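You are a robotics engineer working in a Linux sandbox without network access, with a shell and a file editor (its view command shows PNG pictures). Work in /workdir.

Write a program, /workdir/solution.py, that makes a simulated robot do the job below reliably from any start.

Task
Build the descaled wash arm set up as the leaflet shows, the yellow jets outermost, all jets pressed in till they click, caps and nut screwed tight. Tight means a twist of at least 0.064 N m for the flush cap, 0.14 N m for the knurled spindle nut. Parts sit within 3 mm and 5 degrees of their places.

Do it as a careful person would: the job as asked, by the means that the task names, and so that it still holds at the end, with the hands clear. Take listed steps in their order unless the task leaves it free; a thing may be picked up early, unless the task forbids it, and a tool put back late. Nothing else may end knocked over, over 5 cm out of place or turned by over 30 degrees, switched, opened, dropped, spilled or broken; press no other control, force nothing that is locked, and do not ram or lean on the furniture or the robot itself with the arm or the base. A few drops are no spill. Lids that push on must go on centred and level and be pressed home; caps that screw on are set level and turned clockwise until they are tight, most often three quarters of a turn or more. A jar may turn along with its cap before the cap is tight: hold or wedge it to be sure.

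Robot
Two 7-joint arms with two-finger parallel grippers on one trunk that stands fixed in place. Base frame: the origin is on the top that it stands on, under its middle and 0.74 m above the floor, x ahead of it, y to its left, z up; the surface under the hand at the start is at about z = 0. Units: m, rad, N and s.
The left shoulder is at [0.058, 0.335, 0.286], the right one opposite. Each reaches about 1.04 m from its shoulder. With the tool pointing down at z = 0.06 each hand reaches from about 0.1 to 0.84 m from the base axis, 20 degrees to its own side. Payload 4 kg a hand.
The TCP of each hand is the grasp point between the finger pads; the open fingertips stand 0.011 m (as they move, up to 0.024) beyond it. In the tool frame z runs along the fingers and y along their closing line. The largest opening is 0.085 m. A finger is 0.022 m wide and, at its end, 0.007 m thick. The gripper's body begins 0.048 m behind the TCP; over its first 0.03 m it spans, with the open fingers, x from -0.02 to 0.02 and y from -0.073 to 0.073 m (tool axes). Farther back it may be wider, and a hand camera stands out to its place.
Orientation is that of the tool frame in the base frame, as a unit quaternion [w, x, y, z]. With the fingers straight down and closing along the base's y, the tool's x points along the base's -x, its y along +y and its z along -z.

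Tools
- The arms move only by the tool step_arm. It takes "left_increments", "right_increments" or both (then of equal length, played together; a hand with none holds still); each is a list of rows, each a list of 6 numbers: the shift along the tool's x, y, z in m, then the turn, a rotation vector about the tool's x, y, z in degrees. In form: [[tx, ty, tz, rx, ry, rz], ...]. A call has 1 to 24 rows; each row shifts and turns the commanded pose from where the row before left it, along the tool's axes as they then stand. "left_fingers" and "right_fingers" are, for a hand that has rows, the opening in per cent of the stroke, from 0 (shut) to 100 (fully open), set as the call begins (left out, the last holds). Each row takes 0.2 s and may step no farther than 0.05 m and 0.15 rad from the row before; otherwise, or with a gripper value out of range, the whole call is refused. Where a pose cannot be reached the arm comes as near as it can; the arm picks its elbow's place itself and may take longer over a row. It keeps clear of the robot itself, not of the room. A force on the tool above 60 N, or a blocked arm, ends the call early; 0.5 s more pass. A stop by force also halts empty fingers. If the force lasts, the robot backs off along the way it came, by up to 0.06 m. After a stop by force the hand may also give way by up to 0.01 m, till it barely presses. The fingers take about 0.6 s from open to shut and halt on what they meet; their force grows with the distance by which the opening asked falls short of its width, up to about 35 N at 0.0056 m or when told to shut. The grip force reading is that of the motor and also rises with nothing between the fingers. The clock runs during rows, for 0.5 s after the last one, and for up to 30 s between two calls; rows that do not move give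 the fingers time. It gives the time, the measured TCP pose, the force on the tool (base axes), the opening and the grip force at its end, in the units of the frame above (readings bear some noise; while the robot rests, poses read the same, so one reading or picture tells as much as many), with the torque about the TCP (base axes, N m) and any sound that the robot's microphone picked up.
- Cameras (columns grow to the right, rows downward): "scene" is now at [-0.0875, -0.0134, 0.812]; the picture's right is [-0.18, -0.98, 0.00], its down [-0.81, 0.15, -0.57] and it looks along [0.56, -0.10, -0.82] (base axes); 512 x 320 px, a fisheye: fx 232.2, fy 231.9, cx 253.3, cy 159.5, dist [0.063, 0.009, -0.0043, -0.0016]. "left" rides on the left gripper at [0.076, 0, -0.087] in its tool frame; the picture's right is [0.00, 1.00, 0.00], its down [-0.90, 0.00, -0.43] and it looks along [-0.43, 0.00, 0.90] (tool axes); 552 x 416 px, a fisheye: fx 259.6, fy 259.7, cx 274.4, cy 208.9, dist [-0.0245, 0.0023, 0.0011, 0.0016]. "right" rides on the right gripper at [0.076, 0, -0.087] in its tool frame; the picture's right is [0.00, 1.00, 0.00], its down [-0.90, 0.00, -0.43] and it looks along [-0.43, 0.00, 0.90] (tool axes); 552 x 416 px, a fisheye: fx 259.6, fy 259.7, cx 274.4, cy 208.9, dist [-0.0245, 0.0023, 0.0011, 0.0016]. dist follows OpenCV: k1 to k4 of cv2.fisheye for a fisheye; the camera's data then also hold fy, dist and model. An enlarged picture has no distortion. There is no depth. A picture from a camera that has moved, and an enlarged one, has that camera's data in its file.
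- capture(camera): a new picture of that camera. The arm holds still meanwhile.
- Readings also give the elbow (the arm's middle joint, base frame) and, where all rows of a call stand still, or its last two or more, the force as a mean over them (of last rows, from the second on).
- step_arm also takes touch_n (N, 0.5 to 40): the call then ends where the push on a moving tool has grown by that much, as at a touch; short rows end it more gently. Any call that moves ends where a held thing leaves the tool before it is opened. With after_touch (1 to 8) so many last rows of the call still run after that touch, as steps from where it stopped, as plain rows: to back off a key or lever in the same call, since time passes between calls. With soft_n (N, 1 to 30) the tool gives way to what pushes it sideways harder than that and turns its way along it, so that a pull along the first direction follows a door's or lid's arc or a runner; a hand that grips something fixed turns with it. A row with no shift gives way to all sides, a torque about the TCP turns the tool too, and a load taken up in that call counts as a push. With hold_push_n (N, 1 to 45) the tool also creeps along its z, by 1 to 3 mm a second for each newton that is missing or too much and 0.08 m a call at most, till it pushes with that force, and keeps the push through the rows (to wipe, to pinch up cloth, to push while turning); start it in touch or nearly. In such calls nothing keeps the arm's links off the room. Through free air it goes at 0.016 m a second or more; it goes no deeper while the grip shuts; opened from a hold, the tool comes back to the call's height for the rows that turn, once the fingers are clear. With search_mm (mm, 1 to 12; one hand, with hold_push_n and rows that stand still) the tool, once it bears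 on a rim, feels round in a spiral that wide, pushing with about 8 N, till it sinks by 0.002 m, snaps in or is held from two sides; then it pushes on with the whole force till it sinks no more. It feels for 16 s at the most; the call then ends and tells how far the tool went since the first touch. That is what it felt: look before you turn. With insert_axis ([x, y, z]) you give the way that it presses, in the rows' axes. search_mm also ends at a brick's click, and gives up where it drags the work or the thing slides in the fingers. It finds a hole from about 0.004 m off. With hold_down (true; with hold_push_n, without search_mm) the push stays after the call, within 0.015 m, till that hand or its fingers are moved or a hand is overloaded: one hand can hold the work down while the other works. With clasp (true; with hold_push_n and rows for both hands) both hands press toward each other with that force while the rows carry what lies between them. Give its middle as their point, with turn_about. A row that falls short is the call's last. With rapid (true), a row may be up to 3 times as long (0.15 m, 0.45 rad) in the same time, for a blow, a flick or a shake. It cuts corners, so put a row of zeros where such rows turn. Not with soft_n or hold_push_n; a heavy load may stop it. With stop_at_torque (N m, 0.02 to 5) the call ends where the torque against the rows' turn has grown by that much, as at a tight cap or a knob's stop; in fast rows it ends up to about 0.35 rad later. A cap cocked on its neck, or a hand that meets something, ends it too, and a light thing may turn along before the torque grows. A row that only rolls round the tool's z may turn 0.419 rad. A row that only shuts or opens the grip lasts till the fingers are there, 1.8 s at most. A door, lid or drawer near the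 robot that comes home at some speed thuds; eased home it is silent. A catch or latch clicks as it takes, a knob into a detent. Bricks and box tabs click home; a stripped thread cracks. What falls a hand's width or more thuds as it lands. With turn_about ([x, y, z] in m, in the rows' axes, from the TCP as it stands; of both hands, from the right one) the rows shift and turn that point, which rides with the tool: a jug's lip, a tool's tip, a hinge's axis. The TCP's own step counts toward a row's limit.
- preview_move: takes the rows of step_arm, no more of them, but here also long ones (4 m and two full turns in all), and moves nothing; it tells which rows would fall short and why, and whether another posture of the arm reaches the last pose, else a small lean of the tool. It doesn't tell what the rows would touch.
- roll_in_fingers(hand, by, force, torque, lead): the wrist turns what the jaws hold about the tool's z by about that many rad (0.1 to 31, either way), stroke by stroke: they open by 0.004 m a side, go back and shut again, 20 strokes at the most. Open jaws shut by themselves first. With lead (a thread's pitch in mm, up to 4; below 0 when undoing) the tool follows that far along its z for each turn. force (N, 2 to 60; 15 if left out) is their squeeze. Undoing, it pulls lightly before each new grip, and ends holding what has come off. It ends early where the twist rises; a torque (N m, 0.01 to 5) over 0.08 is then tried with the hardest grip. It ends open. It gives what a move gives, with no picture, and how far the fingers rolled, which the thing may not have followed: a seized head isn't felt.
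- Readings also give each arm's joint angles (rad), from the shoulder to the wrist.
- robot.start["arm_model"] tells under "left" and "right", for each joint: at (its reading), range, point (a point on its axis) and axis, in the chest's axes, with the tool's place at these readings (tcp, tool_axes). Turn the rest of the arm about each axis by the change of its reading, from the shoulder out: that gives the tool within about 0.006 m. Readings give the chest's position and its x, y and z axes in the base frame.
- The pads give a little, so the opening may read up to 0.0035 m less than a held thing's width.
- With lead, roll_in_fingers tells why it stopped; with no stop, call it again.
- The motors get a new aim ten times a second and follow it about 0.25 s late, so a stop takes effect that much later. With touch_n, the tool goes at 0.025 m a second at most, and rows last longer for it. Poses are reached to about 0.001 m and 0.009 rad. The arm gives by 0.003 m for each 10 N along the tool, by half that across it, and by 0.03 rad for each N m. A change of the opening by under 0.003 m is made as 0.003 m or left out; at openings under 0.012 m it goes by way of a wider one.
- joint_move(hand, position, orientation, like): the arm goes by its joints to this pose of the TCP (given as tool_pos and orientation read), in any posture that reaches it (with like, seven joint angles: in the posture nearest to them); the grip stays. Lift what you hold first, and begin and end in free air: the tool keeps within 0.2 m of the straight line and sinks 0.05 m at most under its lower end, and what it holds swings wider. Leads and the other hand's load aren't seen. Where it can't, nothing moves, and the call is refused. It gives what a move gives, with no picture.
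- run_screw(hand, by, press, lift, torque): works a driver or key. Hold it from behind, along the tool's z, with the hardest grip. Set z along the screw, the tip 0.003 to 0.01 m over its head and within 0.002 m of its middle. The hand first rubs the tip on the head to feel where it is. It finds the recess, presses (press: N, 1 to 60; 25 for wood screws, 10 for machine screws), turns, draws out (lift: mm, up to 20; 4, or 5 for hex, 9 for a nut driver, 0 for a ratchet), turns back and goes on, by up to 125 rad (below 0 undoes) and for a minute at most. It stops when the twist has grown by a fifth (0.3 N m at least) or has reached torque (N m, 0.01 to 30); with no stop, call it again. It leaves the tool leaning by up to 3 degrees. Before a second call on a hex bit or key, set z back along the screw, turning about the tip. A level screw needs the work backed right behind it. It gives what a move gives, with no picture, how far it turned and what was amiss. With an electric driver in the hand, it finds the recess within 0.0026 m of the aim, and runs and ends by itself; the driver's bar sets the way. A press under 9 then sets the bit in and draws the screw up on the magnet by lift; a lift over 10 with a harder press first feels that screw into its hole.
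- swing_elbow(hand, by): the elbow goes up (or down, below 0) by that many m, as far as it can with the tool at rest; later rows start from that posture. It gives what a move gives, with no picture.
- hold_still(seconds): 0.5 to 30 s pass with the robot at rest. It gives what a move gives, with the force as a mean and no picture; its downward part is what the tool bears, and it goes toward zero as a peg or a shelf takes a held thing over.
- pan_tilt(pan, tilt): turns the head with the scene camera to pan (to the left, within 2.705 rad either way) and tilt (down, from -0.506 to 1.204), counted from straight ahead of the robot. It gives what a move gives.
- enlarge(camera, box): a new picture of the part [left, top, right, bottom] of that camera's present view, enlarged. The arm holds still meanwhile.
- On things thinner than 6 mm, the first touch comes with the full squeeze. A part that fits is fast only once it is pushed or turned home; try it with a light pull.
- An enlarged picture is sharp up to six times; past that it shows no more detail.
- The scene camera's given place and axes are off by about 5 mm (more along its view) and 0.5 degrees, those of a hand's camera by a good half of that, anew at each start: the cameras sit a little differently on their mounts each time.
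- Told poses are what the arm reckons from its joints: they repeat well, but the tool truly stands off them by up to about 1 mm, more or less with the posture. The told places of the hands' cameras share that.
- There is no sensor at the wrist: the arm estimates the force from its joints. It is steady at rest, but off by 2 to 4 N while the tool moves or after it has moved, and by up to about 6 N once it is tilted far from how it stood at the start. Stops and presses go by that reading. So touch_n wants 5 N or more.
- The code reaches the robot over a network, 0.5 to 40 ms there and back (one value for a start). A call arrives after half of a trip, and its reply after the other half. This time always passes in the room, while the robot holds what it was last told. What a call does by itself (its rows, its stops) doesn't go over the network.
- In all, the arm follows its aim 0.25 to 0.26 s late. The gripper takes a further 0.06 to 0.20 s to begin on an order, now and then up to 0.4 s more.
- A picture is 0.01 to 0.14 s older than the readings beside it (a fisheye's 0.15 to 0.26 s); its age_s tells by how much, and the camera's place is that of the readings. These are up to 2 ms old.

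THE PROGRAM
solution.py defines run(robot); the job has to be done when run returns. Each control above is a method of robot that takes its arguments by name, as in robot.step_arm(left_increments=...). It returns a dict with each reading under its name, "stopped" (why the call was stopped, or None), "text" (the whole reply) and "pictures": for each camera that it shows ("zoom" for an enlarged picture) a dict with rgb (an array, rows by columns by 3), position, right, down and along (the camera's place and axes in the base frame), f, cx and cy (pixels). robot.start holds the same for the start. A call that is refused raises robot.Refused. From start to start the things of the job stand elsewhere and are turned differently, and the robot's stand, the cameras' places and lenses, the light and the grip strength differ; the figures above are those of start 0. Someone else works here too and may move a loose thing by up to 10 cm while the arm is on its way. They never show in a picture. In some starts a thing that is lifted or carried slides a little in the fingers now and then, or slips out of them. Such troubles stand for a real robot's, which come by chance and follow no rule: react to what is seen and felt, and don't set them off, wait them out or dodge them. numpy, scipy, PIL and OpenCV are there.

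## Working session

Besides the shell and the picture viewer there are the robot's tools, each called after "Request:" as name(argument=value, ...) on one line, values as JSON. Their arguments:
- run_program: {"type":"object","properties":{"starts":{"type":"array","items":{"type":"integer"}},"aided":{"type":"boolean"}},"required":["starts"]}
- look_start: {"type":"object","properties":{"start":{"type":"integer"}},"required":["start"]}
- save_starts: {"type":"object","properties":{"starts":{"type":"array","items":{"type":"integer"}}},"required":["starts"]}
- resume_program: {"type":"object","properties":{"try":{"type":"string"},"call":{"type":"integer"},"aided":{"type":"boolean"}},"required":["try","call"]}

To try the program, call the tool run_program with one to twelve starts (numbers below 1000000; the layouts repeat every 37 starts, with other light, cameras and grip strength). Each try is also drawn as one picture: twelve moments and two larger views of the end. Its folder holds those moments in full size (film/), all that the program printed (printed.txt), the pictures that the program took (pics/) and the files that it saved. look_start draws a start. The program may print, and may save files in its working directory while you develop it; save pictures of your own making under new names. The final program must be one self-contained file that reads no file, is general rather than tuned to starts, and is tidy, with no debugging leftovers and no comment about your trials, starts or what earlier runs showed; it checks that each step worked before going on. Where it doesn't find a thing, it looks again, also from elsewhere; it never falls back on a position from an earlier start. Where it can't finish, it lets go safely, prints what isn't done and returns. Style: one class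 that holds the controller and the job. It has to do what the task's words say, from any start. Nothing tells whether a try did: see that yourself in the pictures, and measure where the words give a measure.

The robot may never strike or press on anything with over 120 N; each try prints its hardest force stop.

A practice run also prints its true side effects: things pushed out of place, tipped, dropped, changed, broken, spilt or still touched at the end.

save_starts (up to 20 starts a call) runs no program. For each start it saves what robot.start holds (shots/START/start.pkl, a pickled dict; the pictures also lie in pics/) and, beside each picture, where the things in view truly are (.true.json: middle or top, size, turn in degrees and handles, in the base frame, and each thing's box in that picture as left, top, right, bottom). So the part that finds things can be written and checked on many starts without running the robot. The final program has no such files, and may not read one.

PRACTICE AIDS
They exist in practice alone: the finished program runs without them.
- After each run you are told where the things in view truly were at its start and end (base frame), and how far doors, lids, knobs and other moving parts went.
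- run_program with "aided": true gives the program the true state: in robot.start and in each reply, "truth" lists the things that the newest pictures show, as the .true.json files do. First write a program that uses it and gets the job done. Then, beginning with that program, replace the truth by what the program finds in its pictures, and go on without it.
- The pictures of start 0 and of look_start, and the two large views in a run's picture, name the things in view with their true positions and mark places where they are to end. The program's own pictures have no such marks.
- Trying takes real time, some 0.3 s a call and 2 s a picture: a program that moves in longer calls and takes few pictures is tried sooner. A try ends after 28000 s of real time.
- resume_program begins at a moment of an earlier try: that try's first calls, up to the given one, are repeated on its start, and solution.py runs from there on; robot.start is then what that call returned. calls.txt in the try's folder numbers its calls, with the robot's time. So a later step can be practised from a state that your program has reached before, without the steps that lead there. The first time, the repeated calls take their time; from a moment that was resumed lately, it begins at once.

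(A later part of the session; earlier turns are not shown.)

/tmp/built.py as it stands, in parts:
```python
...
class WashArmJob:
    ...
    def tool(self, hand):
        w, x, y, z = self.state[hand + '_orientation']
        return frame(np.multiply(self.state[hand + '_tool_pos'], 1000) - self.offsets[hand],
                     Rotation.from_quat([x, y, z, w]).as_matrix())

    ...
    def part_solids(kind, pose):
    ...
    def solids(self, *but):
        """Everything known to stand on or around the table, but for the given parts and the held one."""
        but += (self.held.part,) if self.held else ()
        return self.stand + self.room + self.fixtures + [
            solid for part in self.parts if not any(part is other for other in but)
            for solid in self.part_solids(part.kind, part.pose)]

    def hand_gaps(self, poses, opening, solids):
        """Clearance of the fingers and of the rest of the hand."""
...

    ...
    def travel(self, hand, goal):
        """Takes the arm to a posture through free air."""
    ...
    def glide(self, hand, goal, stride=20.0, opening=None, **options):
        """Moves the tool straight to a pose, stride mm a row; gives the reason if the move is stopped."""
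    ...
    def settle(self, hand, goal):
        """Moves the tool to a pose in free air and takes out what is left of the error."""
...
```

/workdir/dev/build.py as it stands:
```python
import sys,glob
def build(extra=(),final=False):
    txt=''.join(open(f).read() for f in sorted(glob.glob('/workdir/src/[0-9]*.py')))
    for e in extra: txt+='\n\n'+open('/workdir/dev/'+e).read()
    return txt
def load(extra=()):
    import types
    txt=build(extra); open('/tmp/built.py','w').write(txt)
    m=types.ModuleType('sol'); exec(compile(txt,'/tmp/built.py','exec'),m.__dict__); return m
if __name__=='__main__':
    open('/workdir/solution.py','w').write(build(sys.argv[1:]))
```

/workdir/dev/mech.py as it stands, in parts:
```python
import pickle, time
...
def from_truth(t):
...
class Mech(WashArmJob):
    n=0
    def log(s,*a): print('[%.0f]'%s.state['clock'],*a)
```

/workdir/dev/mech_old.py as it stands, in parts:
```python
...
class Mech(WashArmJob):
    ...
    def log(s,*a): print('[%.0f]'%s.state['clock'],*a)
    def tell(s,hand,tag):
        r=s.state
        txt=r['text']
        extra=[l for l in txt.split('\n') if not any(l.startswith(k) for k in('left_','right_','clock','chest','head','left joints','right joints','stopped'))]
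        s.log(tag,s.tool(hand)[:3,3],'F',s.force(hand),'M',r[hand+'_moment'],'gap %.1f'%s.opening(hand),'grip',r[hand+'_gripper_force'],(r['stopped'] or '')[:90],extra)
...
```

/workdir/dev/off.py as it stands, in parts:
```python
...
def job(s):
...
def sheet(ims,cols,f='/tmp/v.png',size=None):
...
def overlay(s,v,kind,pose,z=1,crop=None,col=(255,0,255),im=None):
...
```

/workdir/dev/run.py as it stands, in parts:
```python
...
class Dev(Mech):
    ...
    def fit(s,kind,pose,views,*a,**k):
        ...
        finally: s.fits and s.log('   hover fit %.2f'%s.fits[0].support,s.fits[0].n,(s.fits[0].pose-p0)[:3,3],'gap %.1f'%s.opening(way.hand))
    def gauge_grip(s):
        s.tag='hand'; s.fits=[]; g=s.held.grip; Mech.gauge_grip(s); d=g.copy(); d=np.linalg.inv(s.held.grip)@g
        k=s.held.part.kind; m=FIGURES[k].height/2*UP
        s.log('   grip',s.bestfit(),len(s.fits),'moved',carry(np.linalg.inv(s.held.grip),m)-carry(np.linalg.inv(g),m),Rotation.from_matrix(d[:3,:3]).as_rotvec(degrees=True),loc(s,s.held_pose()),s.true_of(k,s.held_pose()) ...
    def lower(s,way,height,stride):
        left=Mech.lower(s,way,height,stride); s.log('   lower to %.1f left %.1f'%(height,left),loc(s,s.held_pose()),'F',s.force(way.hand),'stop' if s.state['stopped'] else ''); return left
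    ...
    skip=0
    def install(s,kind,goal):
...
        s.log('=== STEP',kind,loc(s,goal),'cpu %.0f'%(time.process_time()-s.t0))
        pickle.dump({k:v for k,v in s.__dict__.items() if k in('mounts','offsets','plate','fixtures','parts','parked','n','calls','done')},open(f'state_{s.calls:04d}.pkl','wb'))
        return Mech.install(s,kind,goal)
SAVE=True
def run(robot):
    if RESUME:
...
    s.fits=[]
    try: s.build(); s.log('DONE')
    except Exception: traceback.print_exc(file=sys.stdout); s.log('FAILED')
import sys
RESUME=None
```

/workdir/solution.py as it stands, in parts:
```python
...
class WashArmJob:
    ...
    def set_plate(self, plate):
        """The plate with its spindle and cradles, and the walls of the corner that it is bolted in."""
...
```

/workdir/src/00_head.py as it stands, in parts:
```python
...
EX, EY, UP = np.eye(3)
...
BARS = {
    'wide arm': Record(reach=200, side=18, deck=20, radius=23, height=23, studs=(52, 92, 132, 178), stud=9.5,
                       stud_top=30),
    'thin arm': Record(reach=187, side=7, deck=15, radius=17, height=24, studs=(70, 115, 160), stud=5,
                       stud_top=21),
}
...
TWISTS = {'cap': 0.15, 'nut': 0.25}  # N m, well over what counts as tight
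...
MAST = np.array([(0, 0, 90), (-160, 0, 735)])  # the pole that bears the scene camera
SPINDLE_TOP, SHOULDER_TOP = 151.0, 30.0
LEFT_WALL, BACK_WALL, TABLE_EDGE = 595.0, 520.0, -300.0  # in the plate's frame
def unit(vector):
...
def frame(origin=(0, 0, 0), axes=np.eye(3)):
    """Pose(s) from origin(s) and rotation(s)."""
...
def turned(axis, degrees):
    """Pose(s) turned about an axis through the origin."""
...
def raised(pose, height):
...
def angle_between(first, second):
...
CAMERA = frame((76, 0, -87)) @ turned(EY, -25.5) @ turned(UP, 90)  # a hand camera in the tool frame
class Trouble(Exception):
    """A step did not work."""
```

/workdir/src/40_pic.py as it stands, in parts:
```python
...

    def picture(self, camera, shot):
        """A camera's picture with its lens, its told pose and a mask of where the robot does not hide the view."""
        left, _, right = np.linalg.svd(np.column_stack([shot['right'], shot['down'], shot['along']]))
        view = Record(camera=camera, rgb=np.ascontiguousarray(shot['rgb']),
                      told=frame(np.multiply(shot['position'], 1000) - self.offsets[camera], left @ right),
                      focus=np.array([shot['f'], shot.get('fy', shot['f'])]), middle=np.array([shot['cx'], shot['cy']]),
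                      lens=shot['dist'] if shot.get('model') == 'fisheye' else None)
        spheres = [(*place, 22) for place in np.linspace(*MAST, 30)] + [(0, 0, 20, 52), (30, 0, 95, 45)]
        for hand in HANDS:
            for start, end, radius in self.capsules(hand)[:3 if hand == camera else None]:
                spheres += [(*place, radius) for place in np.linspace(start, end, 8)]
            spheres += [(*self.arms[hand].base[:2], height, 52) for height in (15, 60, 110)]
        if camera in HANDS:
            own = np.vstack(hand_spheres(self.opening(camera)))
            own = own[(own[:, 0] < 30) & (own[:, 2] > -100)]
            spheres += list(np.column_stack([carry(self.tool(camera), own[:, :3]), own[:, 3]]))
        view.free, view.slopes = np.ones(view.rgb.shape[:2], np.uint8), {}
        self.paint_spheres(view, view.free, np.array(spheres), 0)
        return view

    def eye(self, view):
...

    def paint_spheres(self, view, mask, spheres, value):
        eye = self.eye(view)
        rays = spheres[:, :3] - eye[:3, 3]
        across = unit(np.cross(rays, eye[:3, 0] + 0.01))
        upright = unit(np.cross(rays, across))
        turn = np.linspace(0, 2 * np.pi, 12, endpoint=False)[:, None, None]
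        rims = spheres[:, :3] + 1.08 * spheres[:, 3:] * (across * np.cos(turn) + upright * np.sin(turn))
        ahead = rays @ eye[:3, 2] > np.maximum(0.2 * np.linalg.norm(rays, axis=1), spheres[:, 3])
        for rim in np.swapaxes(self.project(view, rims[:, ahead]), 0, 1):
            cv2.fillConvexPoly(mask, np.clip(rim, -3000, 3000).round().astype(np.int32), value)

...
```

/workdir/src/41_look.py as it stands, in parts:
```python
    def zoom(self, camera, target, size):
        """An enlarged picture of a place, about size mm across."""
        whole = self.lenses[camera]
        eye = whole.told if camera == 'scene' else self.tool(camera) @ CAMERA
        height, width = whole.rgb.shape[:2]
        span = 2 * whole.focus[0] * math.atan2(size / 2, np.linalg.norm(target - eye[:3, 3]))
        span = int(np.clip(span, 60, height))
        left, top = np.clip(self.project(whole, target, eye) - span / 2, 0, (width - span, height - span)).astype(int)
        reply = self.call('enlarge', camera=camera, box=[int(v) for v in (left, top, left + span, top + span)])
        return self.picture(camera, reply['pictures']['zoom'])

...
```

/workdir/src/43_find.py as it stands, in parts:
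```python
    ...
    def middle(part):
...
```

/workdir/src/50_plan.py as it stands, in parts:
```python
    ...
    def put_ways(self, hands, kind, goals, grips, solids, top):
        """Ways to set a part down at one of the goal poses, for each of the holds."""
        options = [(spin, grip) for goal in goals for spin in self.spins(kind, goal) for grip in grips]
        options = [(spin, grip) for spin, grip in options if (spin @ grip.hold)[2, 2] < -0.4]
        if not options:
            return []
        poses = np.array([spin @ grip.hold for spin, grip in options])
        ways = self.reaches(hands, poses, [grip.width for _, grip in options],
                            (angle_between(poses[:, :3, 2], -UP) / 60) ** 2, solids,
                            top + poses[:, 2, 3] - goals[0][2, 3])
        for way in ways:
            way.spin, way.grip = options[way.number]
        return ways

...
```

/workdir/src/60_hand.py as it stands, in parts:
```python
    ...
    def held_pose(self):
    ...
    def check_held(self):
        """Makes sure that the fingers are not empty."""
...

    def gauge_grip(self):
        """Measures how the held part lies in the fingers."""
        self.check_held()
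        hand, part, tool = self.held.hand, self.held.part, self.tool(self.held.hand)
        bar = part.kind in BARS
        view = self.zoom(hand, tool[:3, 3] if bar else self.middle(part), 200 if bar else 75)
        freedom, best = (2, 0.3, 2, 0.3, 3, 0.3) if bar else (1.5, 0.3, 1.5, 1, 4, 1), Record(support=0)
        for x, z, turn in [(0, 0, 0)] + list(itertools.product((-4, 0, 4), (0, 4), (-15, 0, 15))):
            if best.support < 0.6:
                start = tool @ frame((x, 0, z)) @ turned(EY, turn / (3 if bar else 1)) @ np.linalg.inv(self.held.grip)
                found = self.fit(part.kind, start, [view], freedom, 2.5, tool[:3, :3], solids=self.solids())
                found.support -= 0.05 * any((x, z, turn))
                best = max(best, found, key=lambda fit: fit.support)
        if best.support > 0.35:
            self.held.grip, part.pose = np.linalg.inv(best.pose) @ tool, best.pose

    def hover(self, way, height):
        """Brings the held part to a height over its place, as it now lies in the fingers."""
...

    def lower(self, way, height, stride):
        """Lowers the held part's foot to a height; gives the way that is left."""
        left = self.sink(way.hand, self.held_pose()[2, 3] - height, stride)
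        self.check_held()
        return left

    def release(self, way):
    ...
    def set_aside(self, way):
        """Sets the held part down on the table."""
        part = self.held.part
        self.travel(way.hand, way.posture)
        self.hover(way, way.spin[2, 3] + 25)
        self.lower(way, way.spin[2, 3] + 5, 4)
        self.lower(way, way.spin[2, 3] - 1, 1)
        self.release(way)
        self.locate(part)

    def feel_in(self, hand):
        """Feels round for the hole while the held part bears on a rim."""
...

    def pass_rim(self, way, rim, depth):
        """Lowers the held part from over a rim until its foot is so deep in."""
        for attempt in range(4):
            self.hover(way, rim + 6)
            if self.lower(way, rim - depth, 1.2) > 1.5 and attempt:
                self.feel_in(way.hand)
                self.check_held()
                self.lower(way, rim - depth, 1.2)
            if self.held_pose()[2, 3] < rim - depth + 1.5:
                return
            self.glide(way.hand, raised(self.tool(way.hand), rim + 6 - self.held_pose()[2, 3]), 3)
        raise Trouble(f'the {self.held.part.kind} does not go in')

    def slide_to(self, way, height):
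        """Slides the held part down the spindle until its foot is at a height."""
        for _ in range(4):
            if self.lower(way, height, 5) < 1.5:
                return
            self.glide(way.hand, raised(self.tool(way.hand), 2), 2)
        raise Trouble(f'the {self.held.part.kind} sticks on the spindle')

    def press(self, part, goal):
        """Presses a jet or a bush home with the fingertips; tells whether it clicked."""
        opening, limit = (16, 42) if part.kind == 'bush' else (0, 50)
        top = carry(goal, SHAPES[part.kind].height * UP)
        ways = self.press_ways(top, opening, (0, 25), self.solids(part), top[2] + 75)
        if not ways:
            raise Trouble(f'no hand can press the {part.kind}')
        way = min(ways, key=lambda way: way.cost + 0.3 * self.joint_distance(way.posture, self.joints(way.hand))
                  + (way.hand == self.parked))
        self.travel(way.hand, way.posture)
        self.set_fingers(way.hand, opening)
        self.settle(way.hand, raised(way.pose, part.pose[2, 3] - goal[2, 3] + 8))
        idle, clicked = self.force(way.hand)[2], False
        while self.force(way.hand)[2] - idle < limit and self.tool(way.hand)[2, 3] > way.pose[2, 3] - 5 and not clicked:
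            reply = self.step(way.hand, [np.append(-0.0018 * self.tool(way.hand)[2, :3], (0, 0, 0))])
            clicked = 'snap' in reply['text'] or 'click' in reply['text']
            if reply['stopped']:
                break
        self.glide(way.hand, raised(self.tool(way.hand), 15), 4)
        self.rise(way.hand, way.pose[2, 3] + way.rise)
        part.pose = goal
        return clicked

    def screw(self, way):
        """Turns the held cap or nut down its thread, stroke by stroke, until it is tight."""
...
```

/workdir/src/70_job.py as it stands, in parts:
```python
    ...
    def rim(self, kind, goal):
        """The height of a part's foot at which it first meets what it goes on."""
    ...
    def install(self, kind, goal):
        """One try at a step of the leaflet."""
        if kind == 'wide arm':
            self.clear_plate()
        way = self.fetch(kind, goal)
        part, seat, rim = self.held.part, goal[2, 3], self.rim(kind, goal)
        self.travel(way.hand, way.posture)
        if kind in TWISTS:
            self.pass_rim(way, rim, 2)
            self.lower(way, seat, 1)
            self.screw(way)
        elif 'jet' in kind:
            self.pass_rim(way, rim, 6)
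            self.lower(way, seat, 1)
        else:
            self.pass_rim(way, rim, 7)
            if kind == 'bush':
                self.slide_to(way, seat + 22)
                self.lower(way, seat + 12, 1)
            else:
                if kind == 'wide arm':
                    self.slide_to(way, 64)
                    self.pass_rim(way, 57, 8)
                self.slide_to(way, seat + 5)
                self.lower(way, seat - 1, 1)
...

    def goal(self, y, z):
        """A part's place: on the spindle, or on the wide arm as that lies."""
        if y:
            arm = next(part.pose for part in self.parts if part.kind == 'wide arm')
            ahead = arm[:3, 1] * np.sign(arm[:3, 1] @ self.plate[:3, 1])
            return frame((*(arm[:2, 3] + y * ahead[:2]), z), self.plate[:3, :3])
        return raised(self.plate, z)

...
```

```bash
cd /workdir; cp dev/mech.py dev/mech_old.py; python3 - <<'E'
t=open('dev/mech.py').read()
a=t.index("    def tell(s,hand,tag):")
open('dev/mech.py','w').write(t[:a])
t=open('dev/run.py').read()
a=t.index("SAVE=True")
t=t[:a]+'''SAVE=True
def run(robot):
    if RESUME:
        st=pickle.load(open(f'/workdir/shots/{RESUME[0].split("start")[-1]}/start.pkl','rb'))
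        s=Dev(Record(start=st)); s.robot=robot; s.state=robot.start
        s.__dict__.update(pickle.load(open(f'/workdir/runs/{RESUME[0]}/state_{RESUME[1]:04d}.pkl','rb'))); s.set_plate(s.plate)
        s.calibrate=s.survey=lambda:None
        del_steps=sum(p.placed for p in s.parts); s.skip=del_steps
    else: s=Dev(robot)
    s.fits=[]
    try: s.build(); s.log('DONE')
    except Exception: traceback.print_exc(file=sys.stdout); s.log('FAILED')
import sys
RESUME=None
'''
t=t.replace("    def install(s,kind,goal):\n","    skip=0\n    def install(s,kind,goal):\n        if s.skip: s.skip-=1; return\n")
open('dev/run.py','w').write(t)
open('mk','w').write('''#!/bin/bash
# ./mk [run call]  builds the dev program, optionally for a resume
cd /workdir; python3 dev/build.py mech.py run.py
if [ -n "$1" ]; then echo "RESUME=('$1',$2)" >> solution.py; fi
python3 -m py_compile solution.py
''')
E
chmod +x mk; cat runs/023_start0/printed.txt | head -30 | cut -c1-220; ls runs/023_start0 | grep state; sed -n '198,203p' runs/023_start0/calls.txt | cut -c1-150; ./mk 023_start0 200
```

```text
[40 93] plate [260.04 -20.73  -0.  ] {'left': array([ 0.33, -0.9 , -0.26]), 'right': array([-0.33,  0.9 ,  0.18]), 'scene': array([0., 0., 0.])} [0.69, 0.69, 0.69, 0.69, 0.57, 0.69, 0.76, 0.76, 0.76, 0.76, 0.76, 0.76] [a
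[64 132] sweep 8
[74 158] measure wide arm True sup 0.50 v[19, 20, 21] (112.2 -9.8 13.8|0.02 -0.00 1.00 y-3.07) TRUE (113.0 -9.4 14.0|0.00 0.00 1.00 y-3.05)
[84 179] measure thin arm True sup 0.52 v[22, 23, 24] (183.2 -13.8 14.5|-0.01 0.00 1.00 y-3.12) TRUE (183.0 -13.4 14.0|0.00 0.00 1.00 y-3.05)
[90 191] spot red jet 0.75 [25, 26] (5.4 -128.6 19.3|-0.43 0.90 0.01 y-61.86) TRUE (4.5 -128.0 19.5|-0.44 0.90 0.00 y-64.05)
[97 202] spot red jet 0.78 [27, 28] (3.3 -41.8 19.5|-0.92 0.40 0.00 y-67.89) TRUE (2.8 -41.6 19.5|-0.91 0.41 0.00 y-24.05)
[105 218] spot yellow jet 0.78 [29, 30] (-109.2 -64.5 10.2|0.91 -0.41 0.01 y-23.47) TRUE (-109.0 -63.9 9.5|0.91 -0.41 0.00 y-24.05)
[111 232] spot yellow jet 0.75 [31, 32] (141.1 -300.9 17.7|-0.86 0.51 0.00 y-30.07) TRUE (138.2 -283.6 17.5|-0.66 -0.75 0.00 y48.95)
[117 243] spot red jet 0.74 [33, 34] (-6.7 -172.1 19.8|0.07 -1.00 0.01 y-86.29) TRUE (-7.1 -171.3 19.5|0.07 -1.00 0.00 y-86.05)
[124 257] spot spacer 0.87 [35, 36] (307.5 196.7 0.3|-0.00 -0.01 1.00 y-60.91) TRUE (307.1 197.4 0.0|0.00 0.00 1.00 y-0.05)
[130 268] spot bush 0.85 [37, 38] (145.9 444.1 0.5|0.00 0.00 1.00 y-0.05) TRUE (146.4 444.6 0.5|0.00 0.00 1.00 y-0.05)
[137 287] spot bush 0.84 [39, 40] (-22.0 314.2 7.9|0.00 -0.00 1.00 y-88.84) TRUE (-21.7 314.7 8.5|0.00 0.00 1.00 y-0.05)
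[145 303] spot red jet 0.68 [41, 42] (181.2 -419.5 9.2|0.90 0.43 -0.01 y29.52) TRUE (198.1 -425.2 9.5|-0.42 0.91 0.00 y-65.05)
[153 317] spot washer 0.90 [43, 44] (271.7 360.6 -0.6|-0.02 -0.02 1.00 y-0.07) TRUE (271.3 360.5 0.0|0.00 0.00 1.00 y-0.05)
[161 332] spot cap 0.82 [45, 46] (143.2 -409.1 -0.5|-0.01 0.00 1.00 y-41.65) TRUE (142.6 -408.4 0.0|0.00 0.00 1.00 y-0.05)
[169 350] spot washer 0.92 [47, 48] (-87.7 420.4 -0.5|-0.00 -0.02 1.00 y8.06) TRUE (-88.6 420.8 0.0|0.00 0.00 1.00 y-0.05)
[176 364] spot nut 0.82 [49, 50] (-160.3 90.2 0.0|0.00 -0.00 1.00 y-72.56) TRUE (-160.0 90.9 0.0|0.00 0.00 1.00 y-0.05)
[184 386] spot cap 0.24 [51, 52] (150.6 455.1 13.5|0.35 0.92 -0.16 y69.76) TRUE (142.6 -408.4 0.0|0.00 0.00 1.00 y-0.05)
[191 406] spot washer 0.12 [53, 54] (-184.9 211.3 17.8|-0.85 -0.53 -0.01 y32.55) TRUE (-88.6 420.8 0.0|0.00 0.00 1.00 y-0.05)
[200 426] spot cap 0.83 [55, 56] (55.4 -423.7 -0.1|-0.00 -0.00 1.00 y-30.07) TRUE (54.6 -422.3 0.0|0.00 0.00 1.00 y-0.05)
[200 426] === STEP washer (0.0 -0.0 30.0|0.00 0.00 1.00 y0.00) cpu 64
[200 426] take washer left (45, 1) open 47.8 cost 2.6 (-87.7 420.4 -0.5|-0.00 -0.02 1.00 y8.06)
[210 450] above [180.87 400.8   37.86] F [-0.4  0.2 -0.6] M [0.02, -0.34, -0.03] gap 48.5 grip 0.0  []
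[211 452] down [181.17 400.9   25.16] F [-0.3  0.1 -1.7] M [0.0, -0.25, 0.07] gap 48.5 grip 0.0  []
[212 453] shut [181.07 400.9   25.26] F [-0.4  0.  -1.5] M [0.0, -0.19, 0.05] gap 30.7 grip 35.1  []
[214 456] lifted [180.97 401.5   94.66] F [ 0.7  0.1 -0.1] M [0.2, -0.27, -0.04] gap 30.7 grip 34.8  []
[214 456] held truth {'name': 'thrust washer', 'centre': [0.172, 0.399, 0.074], 'size': [0.032, 0.032, 0.008], 'yaw': 119.0, 'tilt': 0, 'foot_top_z': [0.069, 0.078]} expected [171.98 400.25  68.86] [-0.01 -0.02  1.  ] tr
Traceback (most recent call last):
  File "solution.py", line 1859, in run
    try: s.build(); s.log('DONE')
state_0200.pkl
198 425.2 s joint_move
199 426.3 s step_arm
200 426.3 s enlarge
201 433.7 s joint_move
202 436.4 s joint_move
203 439.2 s joint_move
```

Request:
resume_program(try="023_start0", call=200, aided=true)

```text
start 0: the program ran to its end; ended at 479 s after 41 calls; force stops 0; side effects: wa washer1 is still touched; picture: runs/024_start0/film.png
truly, at the start (base frame, m): wide wash arm middle [0.373, -0.03, 0.029], turned -93.0 degrees; thin rinse arm middle [0.443, -0.034, 0.026], turned -93.0 degrees; thrust washer middle [0.531, 0.34, 0.004], turned -180.0 degrees; thrust washer middle [0.171, 0.4, 0.004], turned 118.0 degrees; hub bush middle [0.406, 0.424, 0.014], turned 34.0 degrees; hub bush middle [0.238, 0.294, 0.022], turned 85.0 degrees; hub spacer middle [0.567, 0.177, 0.012], turned 72.0 degrees; drive jet middle [0.163, -0.09, 0.01], turned -24.0 degrees; wash jet middle [0.259, -0.137, 0.02], turned 116.0 degrees; wash jet middle [0.453, -0.434, 0.01], turned 115.0 degrees; wash jet middle [0.254, -0.205, 0.02], turned -86.0 degrees; wash jet middle [0.251, -0.057, 0.02], turned 156.0 degrees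; drive jet middle [0.39, -0.314, 0.018], turned -131.0 degrees; flush cap middle [0.403, -0.429, 0.009], turned 18.0 degrees; flush cap middle [0.315, -0.443, 0.009], turned 100.0 degrees; knurled spindle nut middle [0.1, 0.07, 0.011], turned 51.0 degrees
truly, at the end (base frame, m): wide wash arm middle [0.373, -0.03, 0.029], turned -93.0 degrees; thin rinse arm middle [0.443, -0.034, 0.026], turned -93.0 degrees; thrust washer middle [0.531, 0.34, 0.004], turned -180.0 degrees; thrust washer middle [0.26, -0.022, 0.142], turned 165.0 degrees; hub bush middle [0.406, 0.424, 0.014], turned 34.0 degrees; hub bush middle [0.238, 0.294, 0.022], turned 85.0 degrees; hub spacer middle [0.567, 0.177, 0.012], turned 72.0 degrees; drive jet middle [0.163, -0.09, 0.01], turned -24.0 degrees; wash jet middle [0.259, -0.137, 0.02], turned 116.0 degrees; wash jet middle [0.453, -0.434, 0.01], turned 115.0 degrees; wash jet middle [0.254, -0.205, 0.02], turned -86.0 degrees; wash jet middle [0.251, -0.057, 0.02], turned 156.0 degrees; drive jet middle [0.39, -0.314, 0.018], turned -131.0 degrees; flush cap middle [0.403, -0.429, 0.009], turned 18.0 degrees; flush cap middle [0.315, -0.443, 0.009], turned 100.0 degrees; knurled spindle nut middle [0.1, 0.07, 0.011], turned 51.0 degrees
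[200 426] === STEP washer (0.0 -0.0 30.0|0.00 0.00 1.00 y0.00) cpu 0
[200 426] take washer left (45, 1) open 47.8 cost 2.6 (-87.7 420.4 -0.5|-0.00 -0.02 1.00 y8.06)
[214 450]    hover fit 0.83 [57] [-0.33  0.08  0.1 ] gap 30.7
[220 458]    grip sup 0.44 v[58] 19 moved [ 0.14  0.2  -0.85] [-0.31  0.58  0.34] (0.6 0.4 157.5|-0.02 -0.00 1.00 y59.56) TRUE (1.1 -1.3 157.0|-0.03 0.01 1.00 y-15.05)
[224 463]    lower to 144.0 left 5.5 (0.1 -0.0 149.5|-0.00 -0.00 1.00 y59.68) F [ 0.1 -1.2  0.7] stop
[229 466]    grip sup 0.48 v[59] 19 moved [ 0.1   0.15 -0.5 ] [-0.27 -0.65  0.28] (0.3 0.9 156.7|-0.00 0.01 1.00 y60.06) TRUE (0.1 -0.3 156.0|-0.03 0.01 1.00 y-15.05)
[233 472]    lower to 144.0 left -0.5 (0.1 0.8 143.5|-0.00 0.00 1.00 y60.14) F [-0.8  0.   1. ] 
[234 473]    lower to 35.0 left 101.3 (0.3 1.0 136.3|-0.01 0.00 1.00 y60.05) F [0.7 1.1 1.7] stop
[236 474]    lower to 35.0 left 101.3 (0.5 0.7 136.3|-0.01 0.00 1.00 y60.11) F [ 2.1 -0.5  1.1] stop
[238 476]    lower to 35.0 left 101.0 (0.5 1.2 136.0|0.00 -0.00 1.00 y60.17) F [1.6 0.3 0.5] stop
[240 478]    lower to 35.0 left 101.1 (0.4 0.9 136.1|0.00 -0.00 1.00 y60.04) F [ 1.9 -0.4  0.6] stop
Traceback (most recent call last):
  File "solution.py", line 1781, in run
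    try: s.build(); s.log('DONE')
         ~~~~~~~^^
  File "solution.py", line 1679, in build
    self.install(kind, self.goal(y, z))
    ~~~~~~~~~~~~^^^^^^^^^^^^^^^^^^^^^^^
  File "solution.py", line 1770, in install
    return Mech.install(s,kind,goal)
           ~~~~~~~~~~~~^^^^^^^^^^^^^
  File "solution.py", line 1647, in install
    self.slide_to(way, seat + 5)
    ~~~~~~~~~~~~~^^^^^^^^^^^^^^^
  File "solution.py", line 1485, in slide_to
    raise Trouble(f'the {self.held.part.kind} sticks on the spindle')
<run_path>.Trouble: the washer sticks on the spindle
[241 479] FAILED
```

```bash
cd /workdir; cat >> dev/off.py <<'E'
def loadv(run,n):
    f=glob.glob(f'/workdir/runs/{run}*/v{n:03d}_*.pkl')[0]; d=pickle.load(open(f,'rb')); v=Record(**{**d,'slopes':{}})
    st=int(f.split('start')[1].split('/')[0]); s=job(st); s.mounts=v.mounts; s.offsets=v.offsets; s.set_plate(v.plate); s.parts=v.parts; s.fixtures=v.fixtures; s.held=v.held
    if v.held: 
        k=v.held.part.kind; m=min((p for p in s.parts if p.kind==k),key=lambda p:np.linalg.norm(p.pose-v.held.part.pose)); s.held.part=m
    return s,v
def loc(s,pose):
    q=np.linalg.inv(s.plate)@pose
    return '(%.1f %.1f %.1f|%.2f %.2f %.2f%s)'%(*q[:3,3],*q[:3,2],' y%.2f'%((np.degrees(np.arctan2(q[1,0],q[0,0]))+90)%180-90))
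E
cat > /tmp/a.py <<'E'
from off import *
ims=[]
for n in (57,58,59):
    s,v=loadv('024',n); im=v.rgb.copy()
    if v.held:
        im=overlay(s,v,'washer',v.tool@np.linalg.inv(v.held.grip),im=im); im=overlay(s,v,'plate',s.plate,im=im,col=(0,255,0))
    im[v.free==0]=im[v.free==0]*0.7+(0,0,60)
    ims.append(im)
sheet(ims,3)
E
./pp /tmp/a.py
```

```text
(no output)
```

View /tmp/v.png

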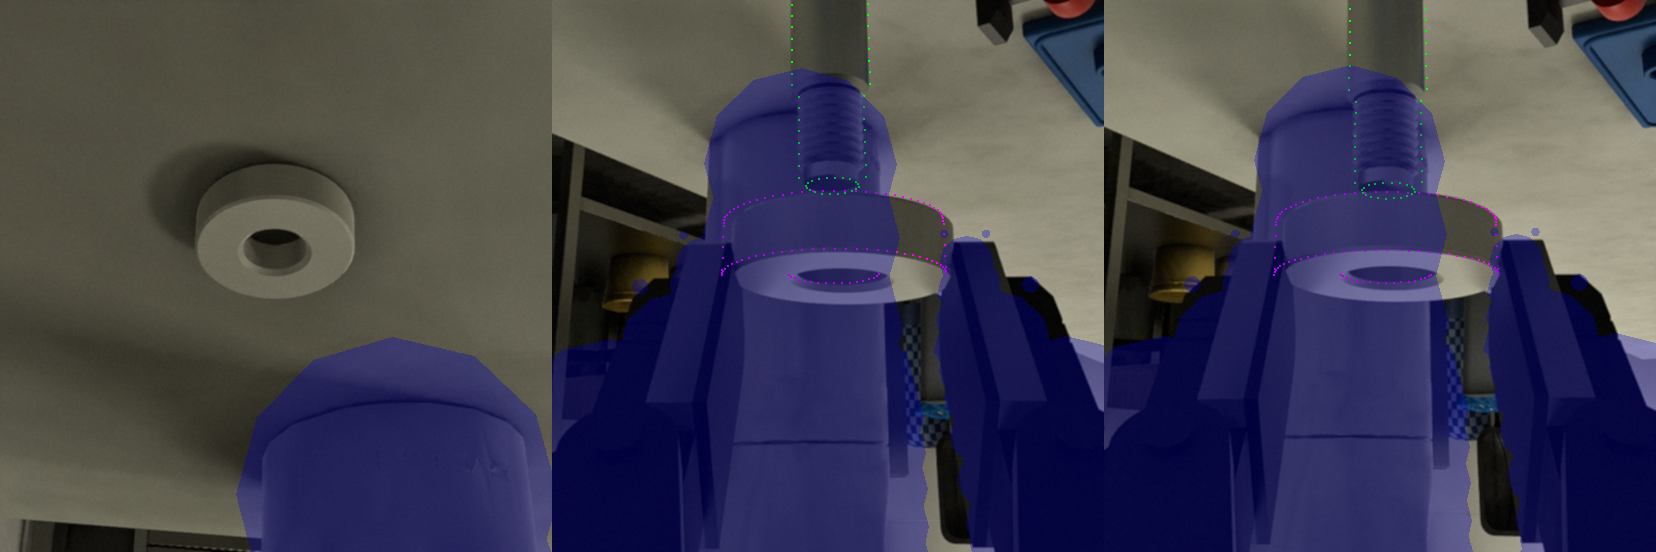

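```bash
cd /workdir; python3 - <<'E'
def sub(p,a,b):
    t=open(p).read(); assert t.count(a)==1,(p,a,t.count(a)); open(p,'w').write(t.replace(a,b))
def between(p,a,b,new):
    t=open(p).read(); i=t.index(a); j=t.index(b,i) if b else len(t); open(p,'w').write(t[:i]+new+t[j:])
sub('src/40_pic.py','''    def picture(self, camera, shot):
        """A camera's picture with its lens, its told pose and a mask of where the robot does not hide the view."""''','''    def picture(self, camera, shot, depth=np.inf):
        """A camera's picture with its lens, its told pose and a mask of where the robot does not hide the view
        up to a depth."""''')
sub('src/40_pic.py',"""        self.paint_spheres(view, view.free, np.array(spheres), 0)""","""        spheres = np.array(spheres)
        self.mask(view, spheres[np.linalg.norm(spheres[:, :3] - view.told[:3, 3], axis=1) - spheres[:, 3] < depth])""")
sub('src/40_pic.py',"def paint_spheres(self, view, mask, spheres, value):","def mask(self, view, spheres):")
sub('src/40_pic.py',"cv2.fillConvexPoly(mask, np.clip(rim, -3000, 3000).round().astype(np.int32), value)","cv2.fillConvexPoly(view.free, np.clip(rim, -3000, 3000).round().astype(np.int32), 0)")
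between('src/41_look.py',"        span = 2 * whole.focus[0]","        span = int(","""        distance = np.linalg.norm(target - eye[:3, 3])
        span = 2 * whole.focus[0] * math.atan2(size / 2, distance)
""")
sub('src/41_look.py',"reply['pictures']['zoom'])","reply['pictures']['zoom'], distance + size / 2)")
sub('src/41_look.py',"eye = whole.told if camera == 'scene' else self.tool(camera) @ CAMERA","eye = self.tool(camera) @ CAMERA")
between('src/60_hand.py',"    def gauge_grip(self):","    def lower(self",'''    def gauge_grip(self, view):
        """Measures how the held part lies in the fingers."""
        part, tool = self.held.part, self.tool(self.held.hand)
        bar = part.kind in BARS
        freedom, best = (2, 1.2, 2, 0.5, 3, 0.5) if bar else (1.5, 1.2, 1.5, 1, 4, 1), Record(support=0)
        for x, z, turn in [(0, 0, 0)] + list(itertools.product((-4, 0, 4), (0, 4), (-15, 0, 15))):
            if best.support < 0.6:
                start = tool @ frame((x, 0, z)) @ turned(EY, turn / (3 if bar else 1)) @ np.linalg.inv(self.held.grip)
                found = self.fit(part.kind, start, [view], freedom, 2.5, tool[:3, :3])
                found.support -= 0.05 * any((x, z, turn))
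                best = max(best, found, key=lambda fit: fit.support)
        if best.support > 0.35:
            self.held.grip, part.pose = np.linalg.inv(best.pose) @ tool, best.pose

    def over(self, way, height):
        """The tool's pose with the held part over its place and its foot at a height."""
        return raised(way.spin @ self.held.grip, height - way.spin[2, 3])

    def hand_clear(self, *poses):
        fingers, body = self.hand_gaps(np.array(poses), self.held.width, self.solids())
        return fingers.min() > -1.5 and body.min() > -3

    def aim(self, way, rim, base=None):
        """From over its place, measures the held part and the base that it goes on in one and the same picture."""
        part = self.held.part
        for _ in range(2):
            pose, before = self.over(way, rim + 25), self.held.grip
            aside = frame(-20 * unit(pose[:3, 0] * (1, 1, 0))) @ pose
            steep = angle_between(pose[:3, :3] @ CAMERA[:3, 3], UP) < 55
            self.settle(way.hand, aside if steep and base and self.hand_clear(raised(aside, -5)) else pose)
            self.check_held()
            centre = (self.middle(part) + (*way.spin[:2, 3], rim)) / 2
            view = self.zoom(way.hand, centre, 220 if part.kind in BARS else 90)
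            self.gauge_grip(view)
            if not self.hand_clear(self.over(way, rim + 25), way.spin @ self.held.grip):
                raise Trouble(f'the {part.kind} has shifted in the fingers')
            if np.linalg.norm((before - self.held.grip)[:3, 3]) < 4:
                break
        if base:
            others = [solid for other in self.parts if other is not base for solid in self.part_solids(other.kind, other.pose)]
            found = self.fit(base.kind, base.pose, [view], (1, 1, 0.4, 0, 0, 0.1), 2.5, solids=others)
            if found.support > 0.3:
                way.spin = found.pose @ np.linalg.inv(way.base) @ way.spin
                way.base = found.pose
        self.settle(way.hand, self.over(way, rim + 25))

''')
sub('src/60_hand.py',"self.hover(way, way.spin[2, 3] + 25)","self.aim(way, way.spin[2, 3])")
between('src/60_hand.py',"    def pass_rim(self","    def press(self",'''    def pass_rim(self, way, rim, depth):
        """Lowers the held part past a rim until its foot is so deep in; tells whether it got there."""
        if self.held_pose()[2, 3] > rim + 7:
            for _ in range(3):
                if self.lower(way, rim + 5, 5) < 2:
                    break
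                self.glide(way.hand, raised(self.tool(way.hand), 2), 2)
            if rim == CRADLE_TOP or rim == way.rim:
                self.settle(way.hand, self.over(way, rim + 5))
        if self.lower(way, rim - depth, 1.2) > 1.5:
            self.feel_in(way.hand)
            self.check_held()
            self.lower(way, rim - depth, 1.2)
        return self.held_pose()[2, 3] < rim - depth + 1.5

    def insert(self, way, rims, base):
        """Brings the held part to its place and lowers it past rims, given as height and depth."""
        self.travel(way.hand, way.posture)
        way.base, way.rim = base.pose, rims[0][0]
        for _ in range(4):
            self.aim(way, way.rim, base)
            if all(self.pass_rim(way, *rim) for rim in rims):
                return
            self.glide(way.hand, raised(self.tool(way.hand), way.rim + 25 - self.held_pose()[2, 3]), 6)
        raise Trouble(f'the {self.held.part.kind} does not go in')

''')
sub('src/00_head.py',"SPINDLE_TOP, SHOULDER_TOP = 151.0, 30.0","SPINDLE_TOP, THREAD_FOOT, CRADLE_TOP, SHOULDER_TOP = 151.0, 136.0, 57.0, 30.0")
between('src/70_job.py',"        part, seat, rim = self.held.part","        self.release(way)\n        if kind == 'bush'",'''        part, seat, rim = self.held.part, goal[2, 3], self.rim(kind, goal)
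        base = Record(kind='plate', pose=self.plate) if rim == SPINDLE_TOP else self.wide_arm()
        if kind in TWISTS or 'jet' in kind:
            rims = [(rim, 2 if kind in TWISTS else 6)]
        else:
            rims = [(rim, 6), (THREAD_FOOT, 5)] + [(CRADLE_TOP, 8)] * (kind == 'wide arm')
            rims += [(seat + 21, 2) if kind == 'bush' else (seat + 2, 0)]
        self.insert(way, rims, base)
        self.lower(way, seat - 1, 1)
        if kind in TWISTS:
            self.screw(way)
''')
sub('src/70_job.py',"            arm = next(part.pose for part in self.parts if part.kind == 'wide arm')\n","            arm = self.wide_arm().pose\n")
sub('src/70_job.py',"    def goal(self","""    def wide_arm(self):
        return next(part for part in self.parts if part.kind == 'wide arm')

    def goal(self""")
sub('src/50_plan.py',"""                            (angle_between(poses[:, :3, 2], -UP) / 60) ** 2, solids,""","""                            (angle_between(poses[:, :3, 2], -UP) / 60) ** 2
                            + (angle_between(poses[:, :3, :3] @ CAMERA[:3, 3], UP) / 90) ** 2, solids,""")
sub('dev/run.py',"def gauge_grip(s):","def gauge_grip(s,view):")
sub('dev/run.py',"s.tag='hand'; s.fits=[]; g=s.held.grip; Mech.gauge_grip(s);","s.fits=[]; g=s.held.grip; Mech.gauge_grip(s,view);")
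sub('dev/run.py',"    def lower(s,","""    def aim(s,way,rim,base=None):
        s.tag='aim'; Mech.aim(s,way,rim,base)
        if base: s.log('   base %.2f'%s.fits[-1].support,loc(s,s.fits[-1].pose),'spin',loc(s,way.spin))
    def lower(s,""")
E
./mk 023_start0 200
```

```text
(no output)
```

Request:
resume_program(try="023_start0", call=200, aided=true)

```text
start 0: the program ran to its end; ended at 813 s after 264 calls; force stops 0; side effects: none; picture: runs/025_start0/film.png
truly, at the start (base frame, m): wide wash arm middle [0.373, -0.03, 0.029], turned -93.0 degrees; thin rinse arm middle [0.443, -0.034, 0.026], turned -93.0 degrees; thrust washer middle [0.531, 0.34, 0.004], turned -180.0 degrees; thrust washer middle [0.171, 0.4, 0.004], turned 118.0 degrees; hub bush middle [0.406, 0.424, 0.014], turned 34.0 degrees; hub bush middle [0.238, 0.294, 0.022], turned 85.0 degrees; hub spacer middle [0.567, 0.177, 0.012], turned 72.0 degrees; drive jet middle [0.163, -0.09, 0.01], turned -24.0 degrees; wash jet middle [0.259, -0.137, 0.02], turned 116.0 degrees; wash jet middle [0.453, -0.434, 0.01], turned 115.0 degrees; wash jet middle [0.254, -0.205, 0.02], turned -86.0 degrees; wash jet middle [0.251, -0.057, 0.02], turned 156.0 degrees; drive jet middle [0.39, -0.314, 0.018], turned -131.0 degrees; flush cap middle [0.403, -0.429, 0.009], turned 18.0 degrees; flush cap middle [0.315, -0.443, 0.009], turned 100.0 degrees; knurled spindle nut middle [0.1, 0.07, 0.011], turned 51.0 degrees
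truly, at the end (base frame, m): wide wash arm middle [0.26, -0.02, 0.053], turned -90.0 degrees; thin rinse arm middle [0.443, -0.034, 0.026], turned -93.0 degrees; hub bush middle [0.26, -0.02, 0.058], turned -4.0 degrees; hub spacer middle [0.567, 0.177, 0.012], turned 72.0 degrees; wash jet middle [0.099, -0.157, 0.01], turned 120.0 degrees; wash jet middle [0.453, -0.434, 0.01], turned 115.0 degrees; wash jet middle [0.085, -0.083, 0.01], turned -30.0 degrees; drive jet middle [0.39, -0.314, 0.018], turned -131.0 degrees; flush cap middle [0.403, -0.429, 0.009], turned 18.0 degrees; flush cap middle [0.315, -0.443, 0.009], turned 100.0 degrees; knurled spindle nut middle [0.1, 0.07, 0.011], turned 51.0 degrees; blue arm rest middle [0.405, -0.031, 0.007], turned -93.0 degrees; blue jet board middle [0.345, -0.32, 0.01], turned -90.0 degrees; blue hub board middle [0.345, 0.28, 0.012], turned -90.0 degrees; leaflet middle [0.626, -0.105, 0.133], turned -96.0 degrees
 774]    lower to 131.0 left 0.6 (0.0 -0.2 131.6|-0.01 0.00 1.00 y30.02) F [ 1.5 -1.3 -0.2] 
[428 777]    lower to 69.0 left -0.2 (-0.1 0.3 68.8|-0.01 0.00 1.00 y30.02) F [ 2.  -0.9 -1.2] 
[429 778]    lower to 62.0 left 0.8 (-0.3 0.0 62.8|-0.01 0.00 1.00 y30.02) F [ 1.6 -1.9 -0.7] 
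[430 780]    lower to 42.0 left 17.0 (-0.1 -0.1 59.0|-0.01 0.00 1.00 y30.02) F [ 0.5 -2.6  0.1] stop
[464 813] pressed False 96.6:-0 96.2:-1 94.1:-0 92.6:-0 90.6:0 89.1:-0 88.0:2 88.0:5 87.6:9 86.9:11 86.1:14 85.2:16 84.3:18 83.5:21 82.0:22 80.2:22 78.0:22 76.7:22 74.7:22 73.2:23 73.0:26 72.7:31 72.7:34 72.7:38 72.7:43
trying again: no camera gets a view
[464 813] === STEP bush (0.0 -0.0 43.0|0.00 0.00 1.00 y0.00) cpu 22
[464 813] take bush left (35, 0) open 45.9 cost 2.0 (0.0 -0.0 43.0|0.00 0.00 1.00 y0.00)
trying again: the left arm finds no way
[464 813] === STEP bush (0.0 -0.0 43.0|0.00 0.00 1.00 y0.00) cpu 23
[464 813] take bush left (35, 0) open 45.9 cost 2.0 (0.0 -0.0 43.0|0.00 0.00 1.00 y0.00)
trying again: the left arm finds no way
[464 813] === STEP bush (0.0 -0.0 43.0|0.00 0.00 1.00 y0.00) cpu 24
[464 813] take bush left (35, 0) open 45.9 cost 2.0 (0.0 -0.0 43.0|0.00 0.00 1.00 y0.00)
trying again: the left arm finds no way
[464 813] === STEP bush (0.0 -0.0 43.0|0.00 0.00 1.00 y0.00) cpu 25
[464 813] take bush left (35, 0) open 45.9 cost 2.0 (0.0 -0.0 43.0|0.00 0.00 1.00 y0.00)
trying again: the left arm finds no way
[464 813] === STEP bush (0.0 -0.0 43.0|0.00 0.00 1.00 y0.00) cpu 26
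[464 813] take bush left (35, 0) open 45.9 cost 2.0 (0.0 -0.0 43.0|0.00 0.00 1.00 y0.00)
Traceback (most recent call last):
  File "solution.py", line 1803, in run
    try: s.build(); s.log('DONE')
         ~~~~~~~^^
  File "solution.py", line 1698, in build
    self.install(kind, self.goal(y, z))
    ~~~~~~~~~~~~^^^^^^^^^^^^^^^^^^^^^^^
  File "solution.py", line 1792, in install
    return Mech.install(s,kind,goal)
           ~~~~~~~~~~~~^^^^^^^^^^^^^
  File "solution.py", line 1653, in install
    way = self.fetch(kind, goal)
  File "solution.py", line 1634, in fetch
    self.take(part, ways[0])
    ~~~~~~~~~^^^^^^^^^^^^^^^
  File "solution.py", line 1767, in take
    try: Mech.take(s,part,way)
         ~~~~~~~~~^^^^^^^^^^^^
  File "solution.py", line 1368, in take
    self.travel(hand, way.posture)
    ~~~~~~~~~~~^^^^^^^^^^^^^^^^^^^
  File "solution.py", line 576, in travel
    raise Trouble(f'the {hand} arm finds no way')
<run_path>.Trouble: the left arm finds no way
[464 813] FAILED
```

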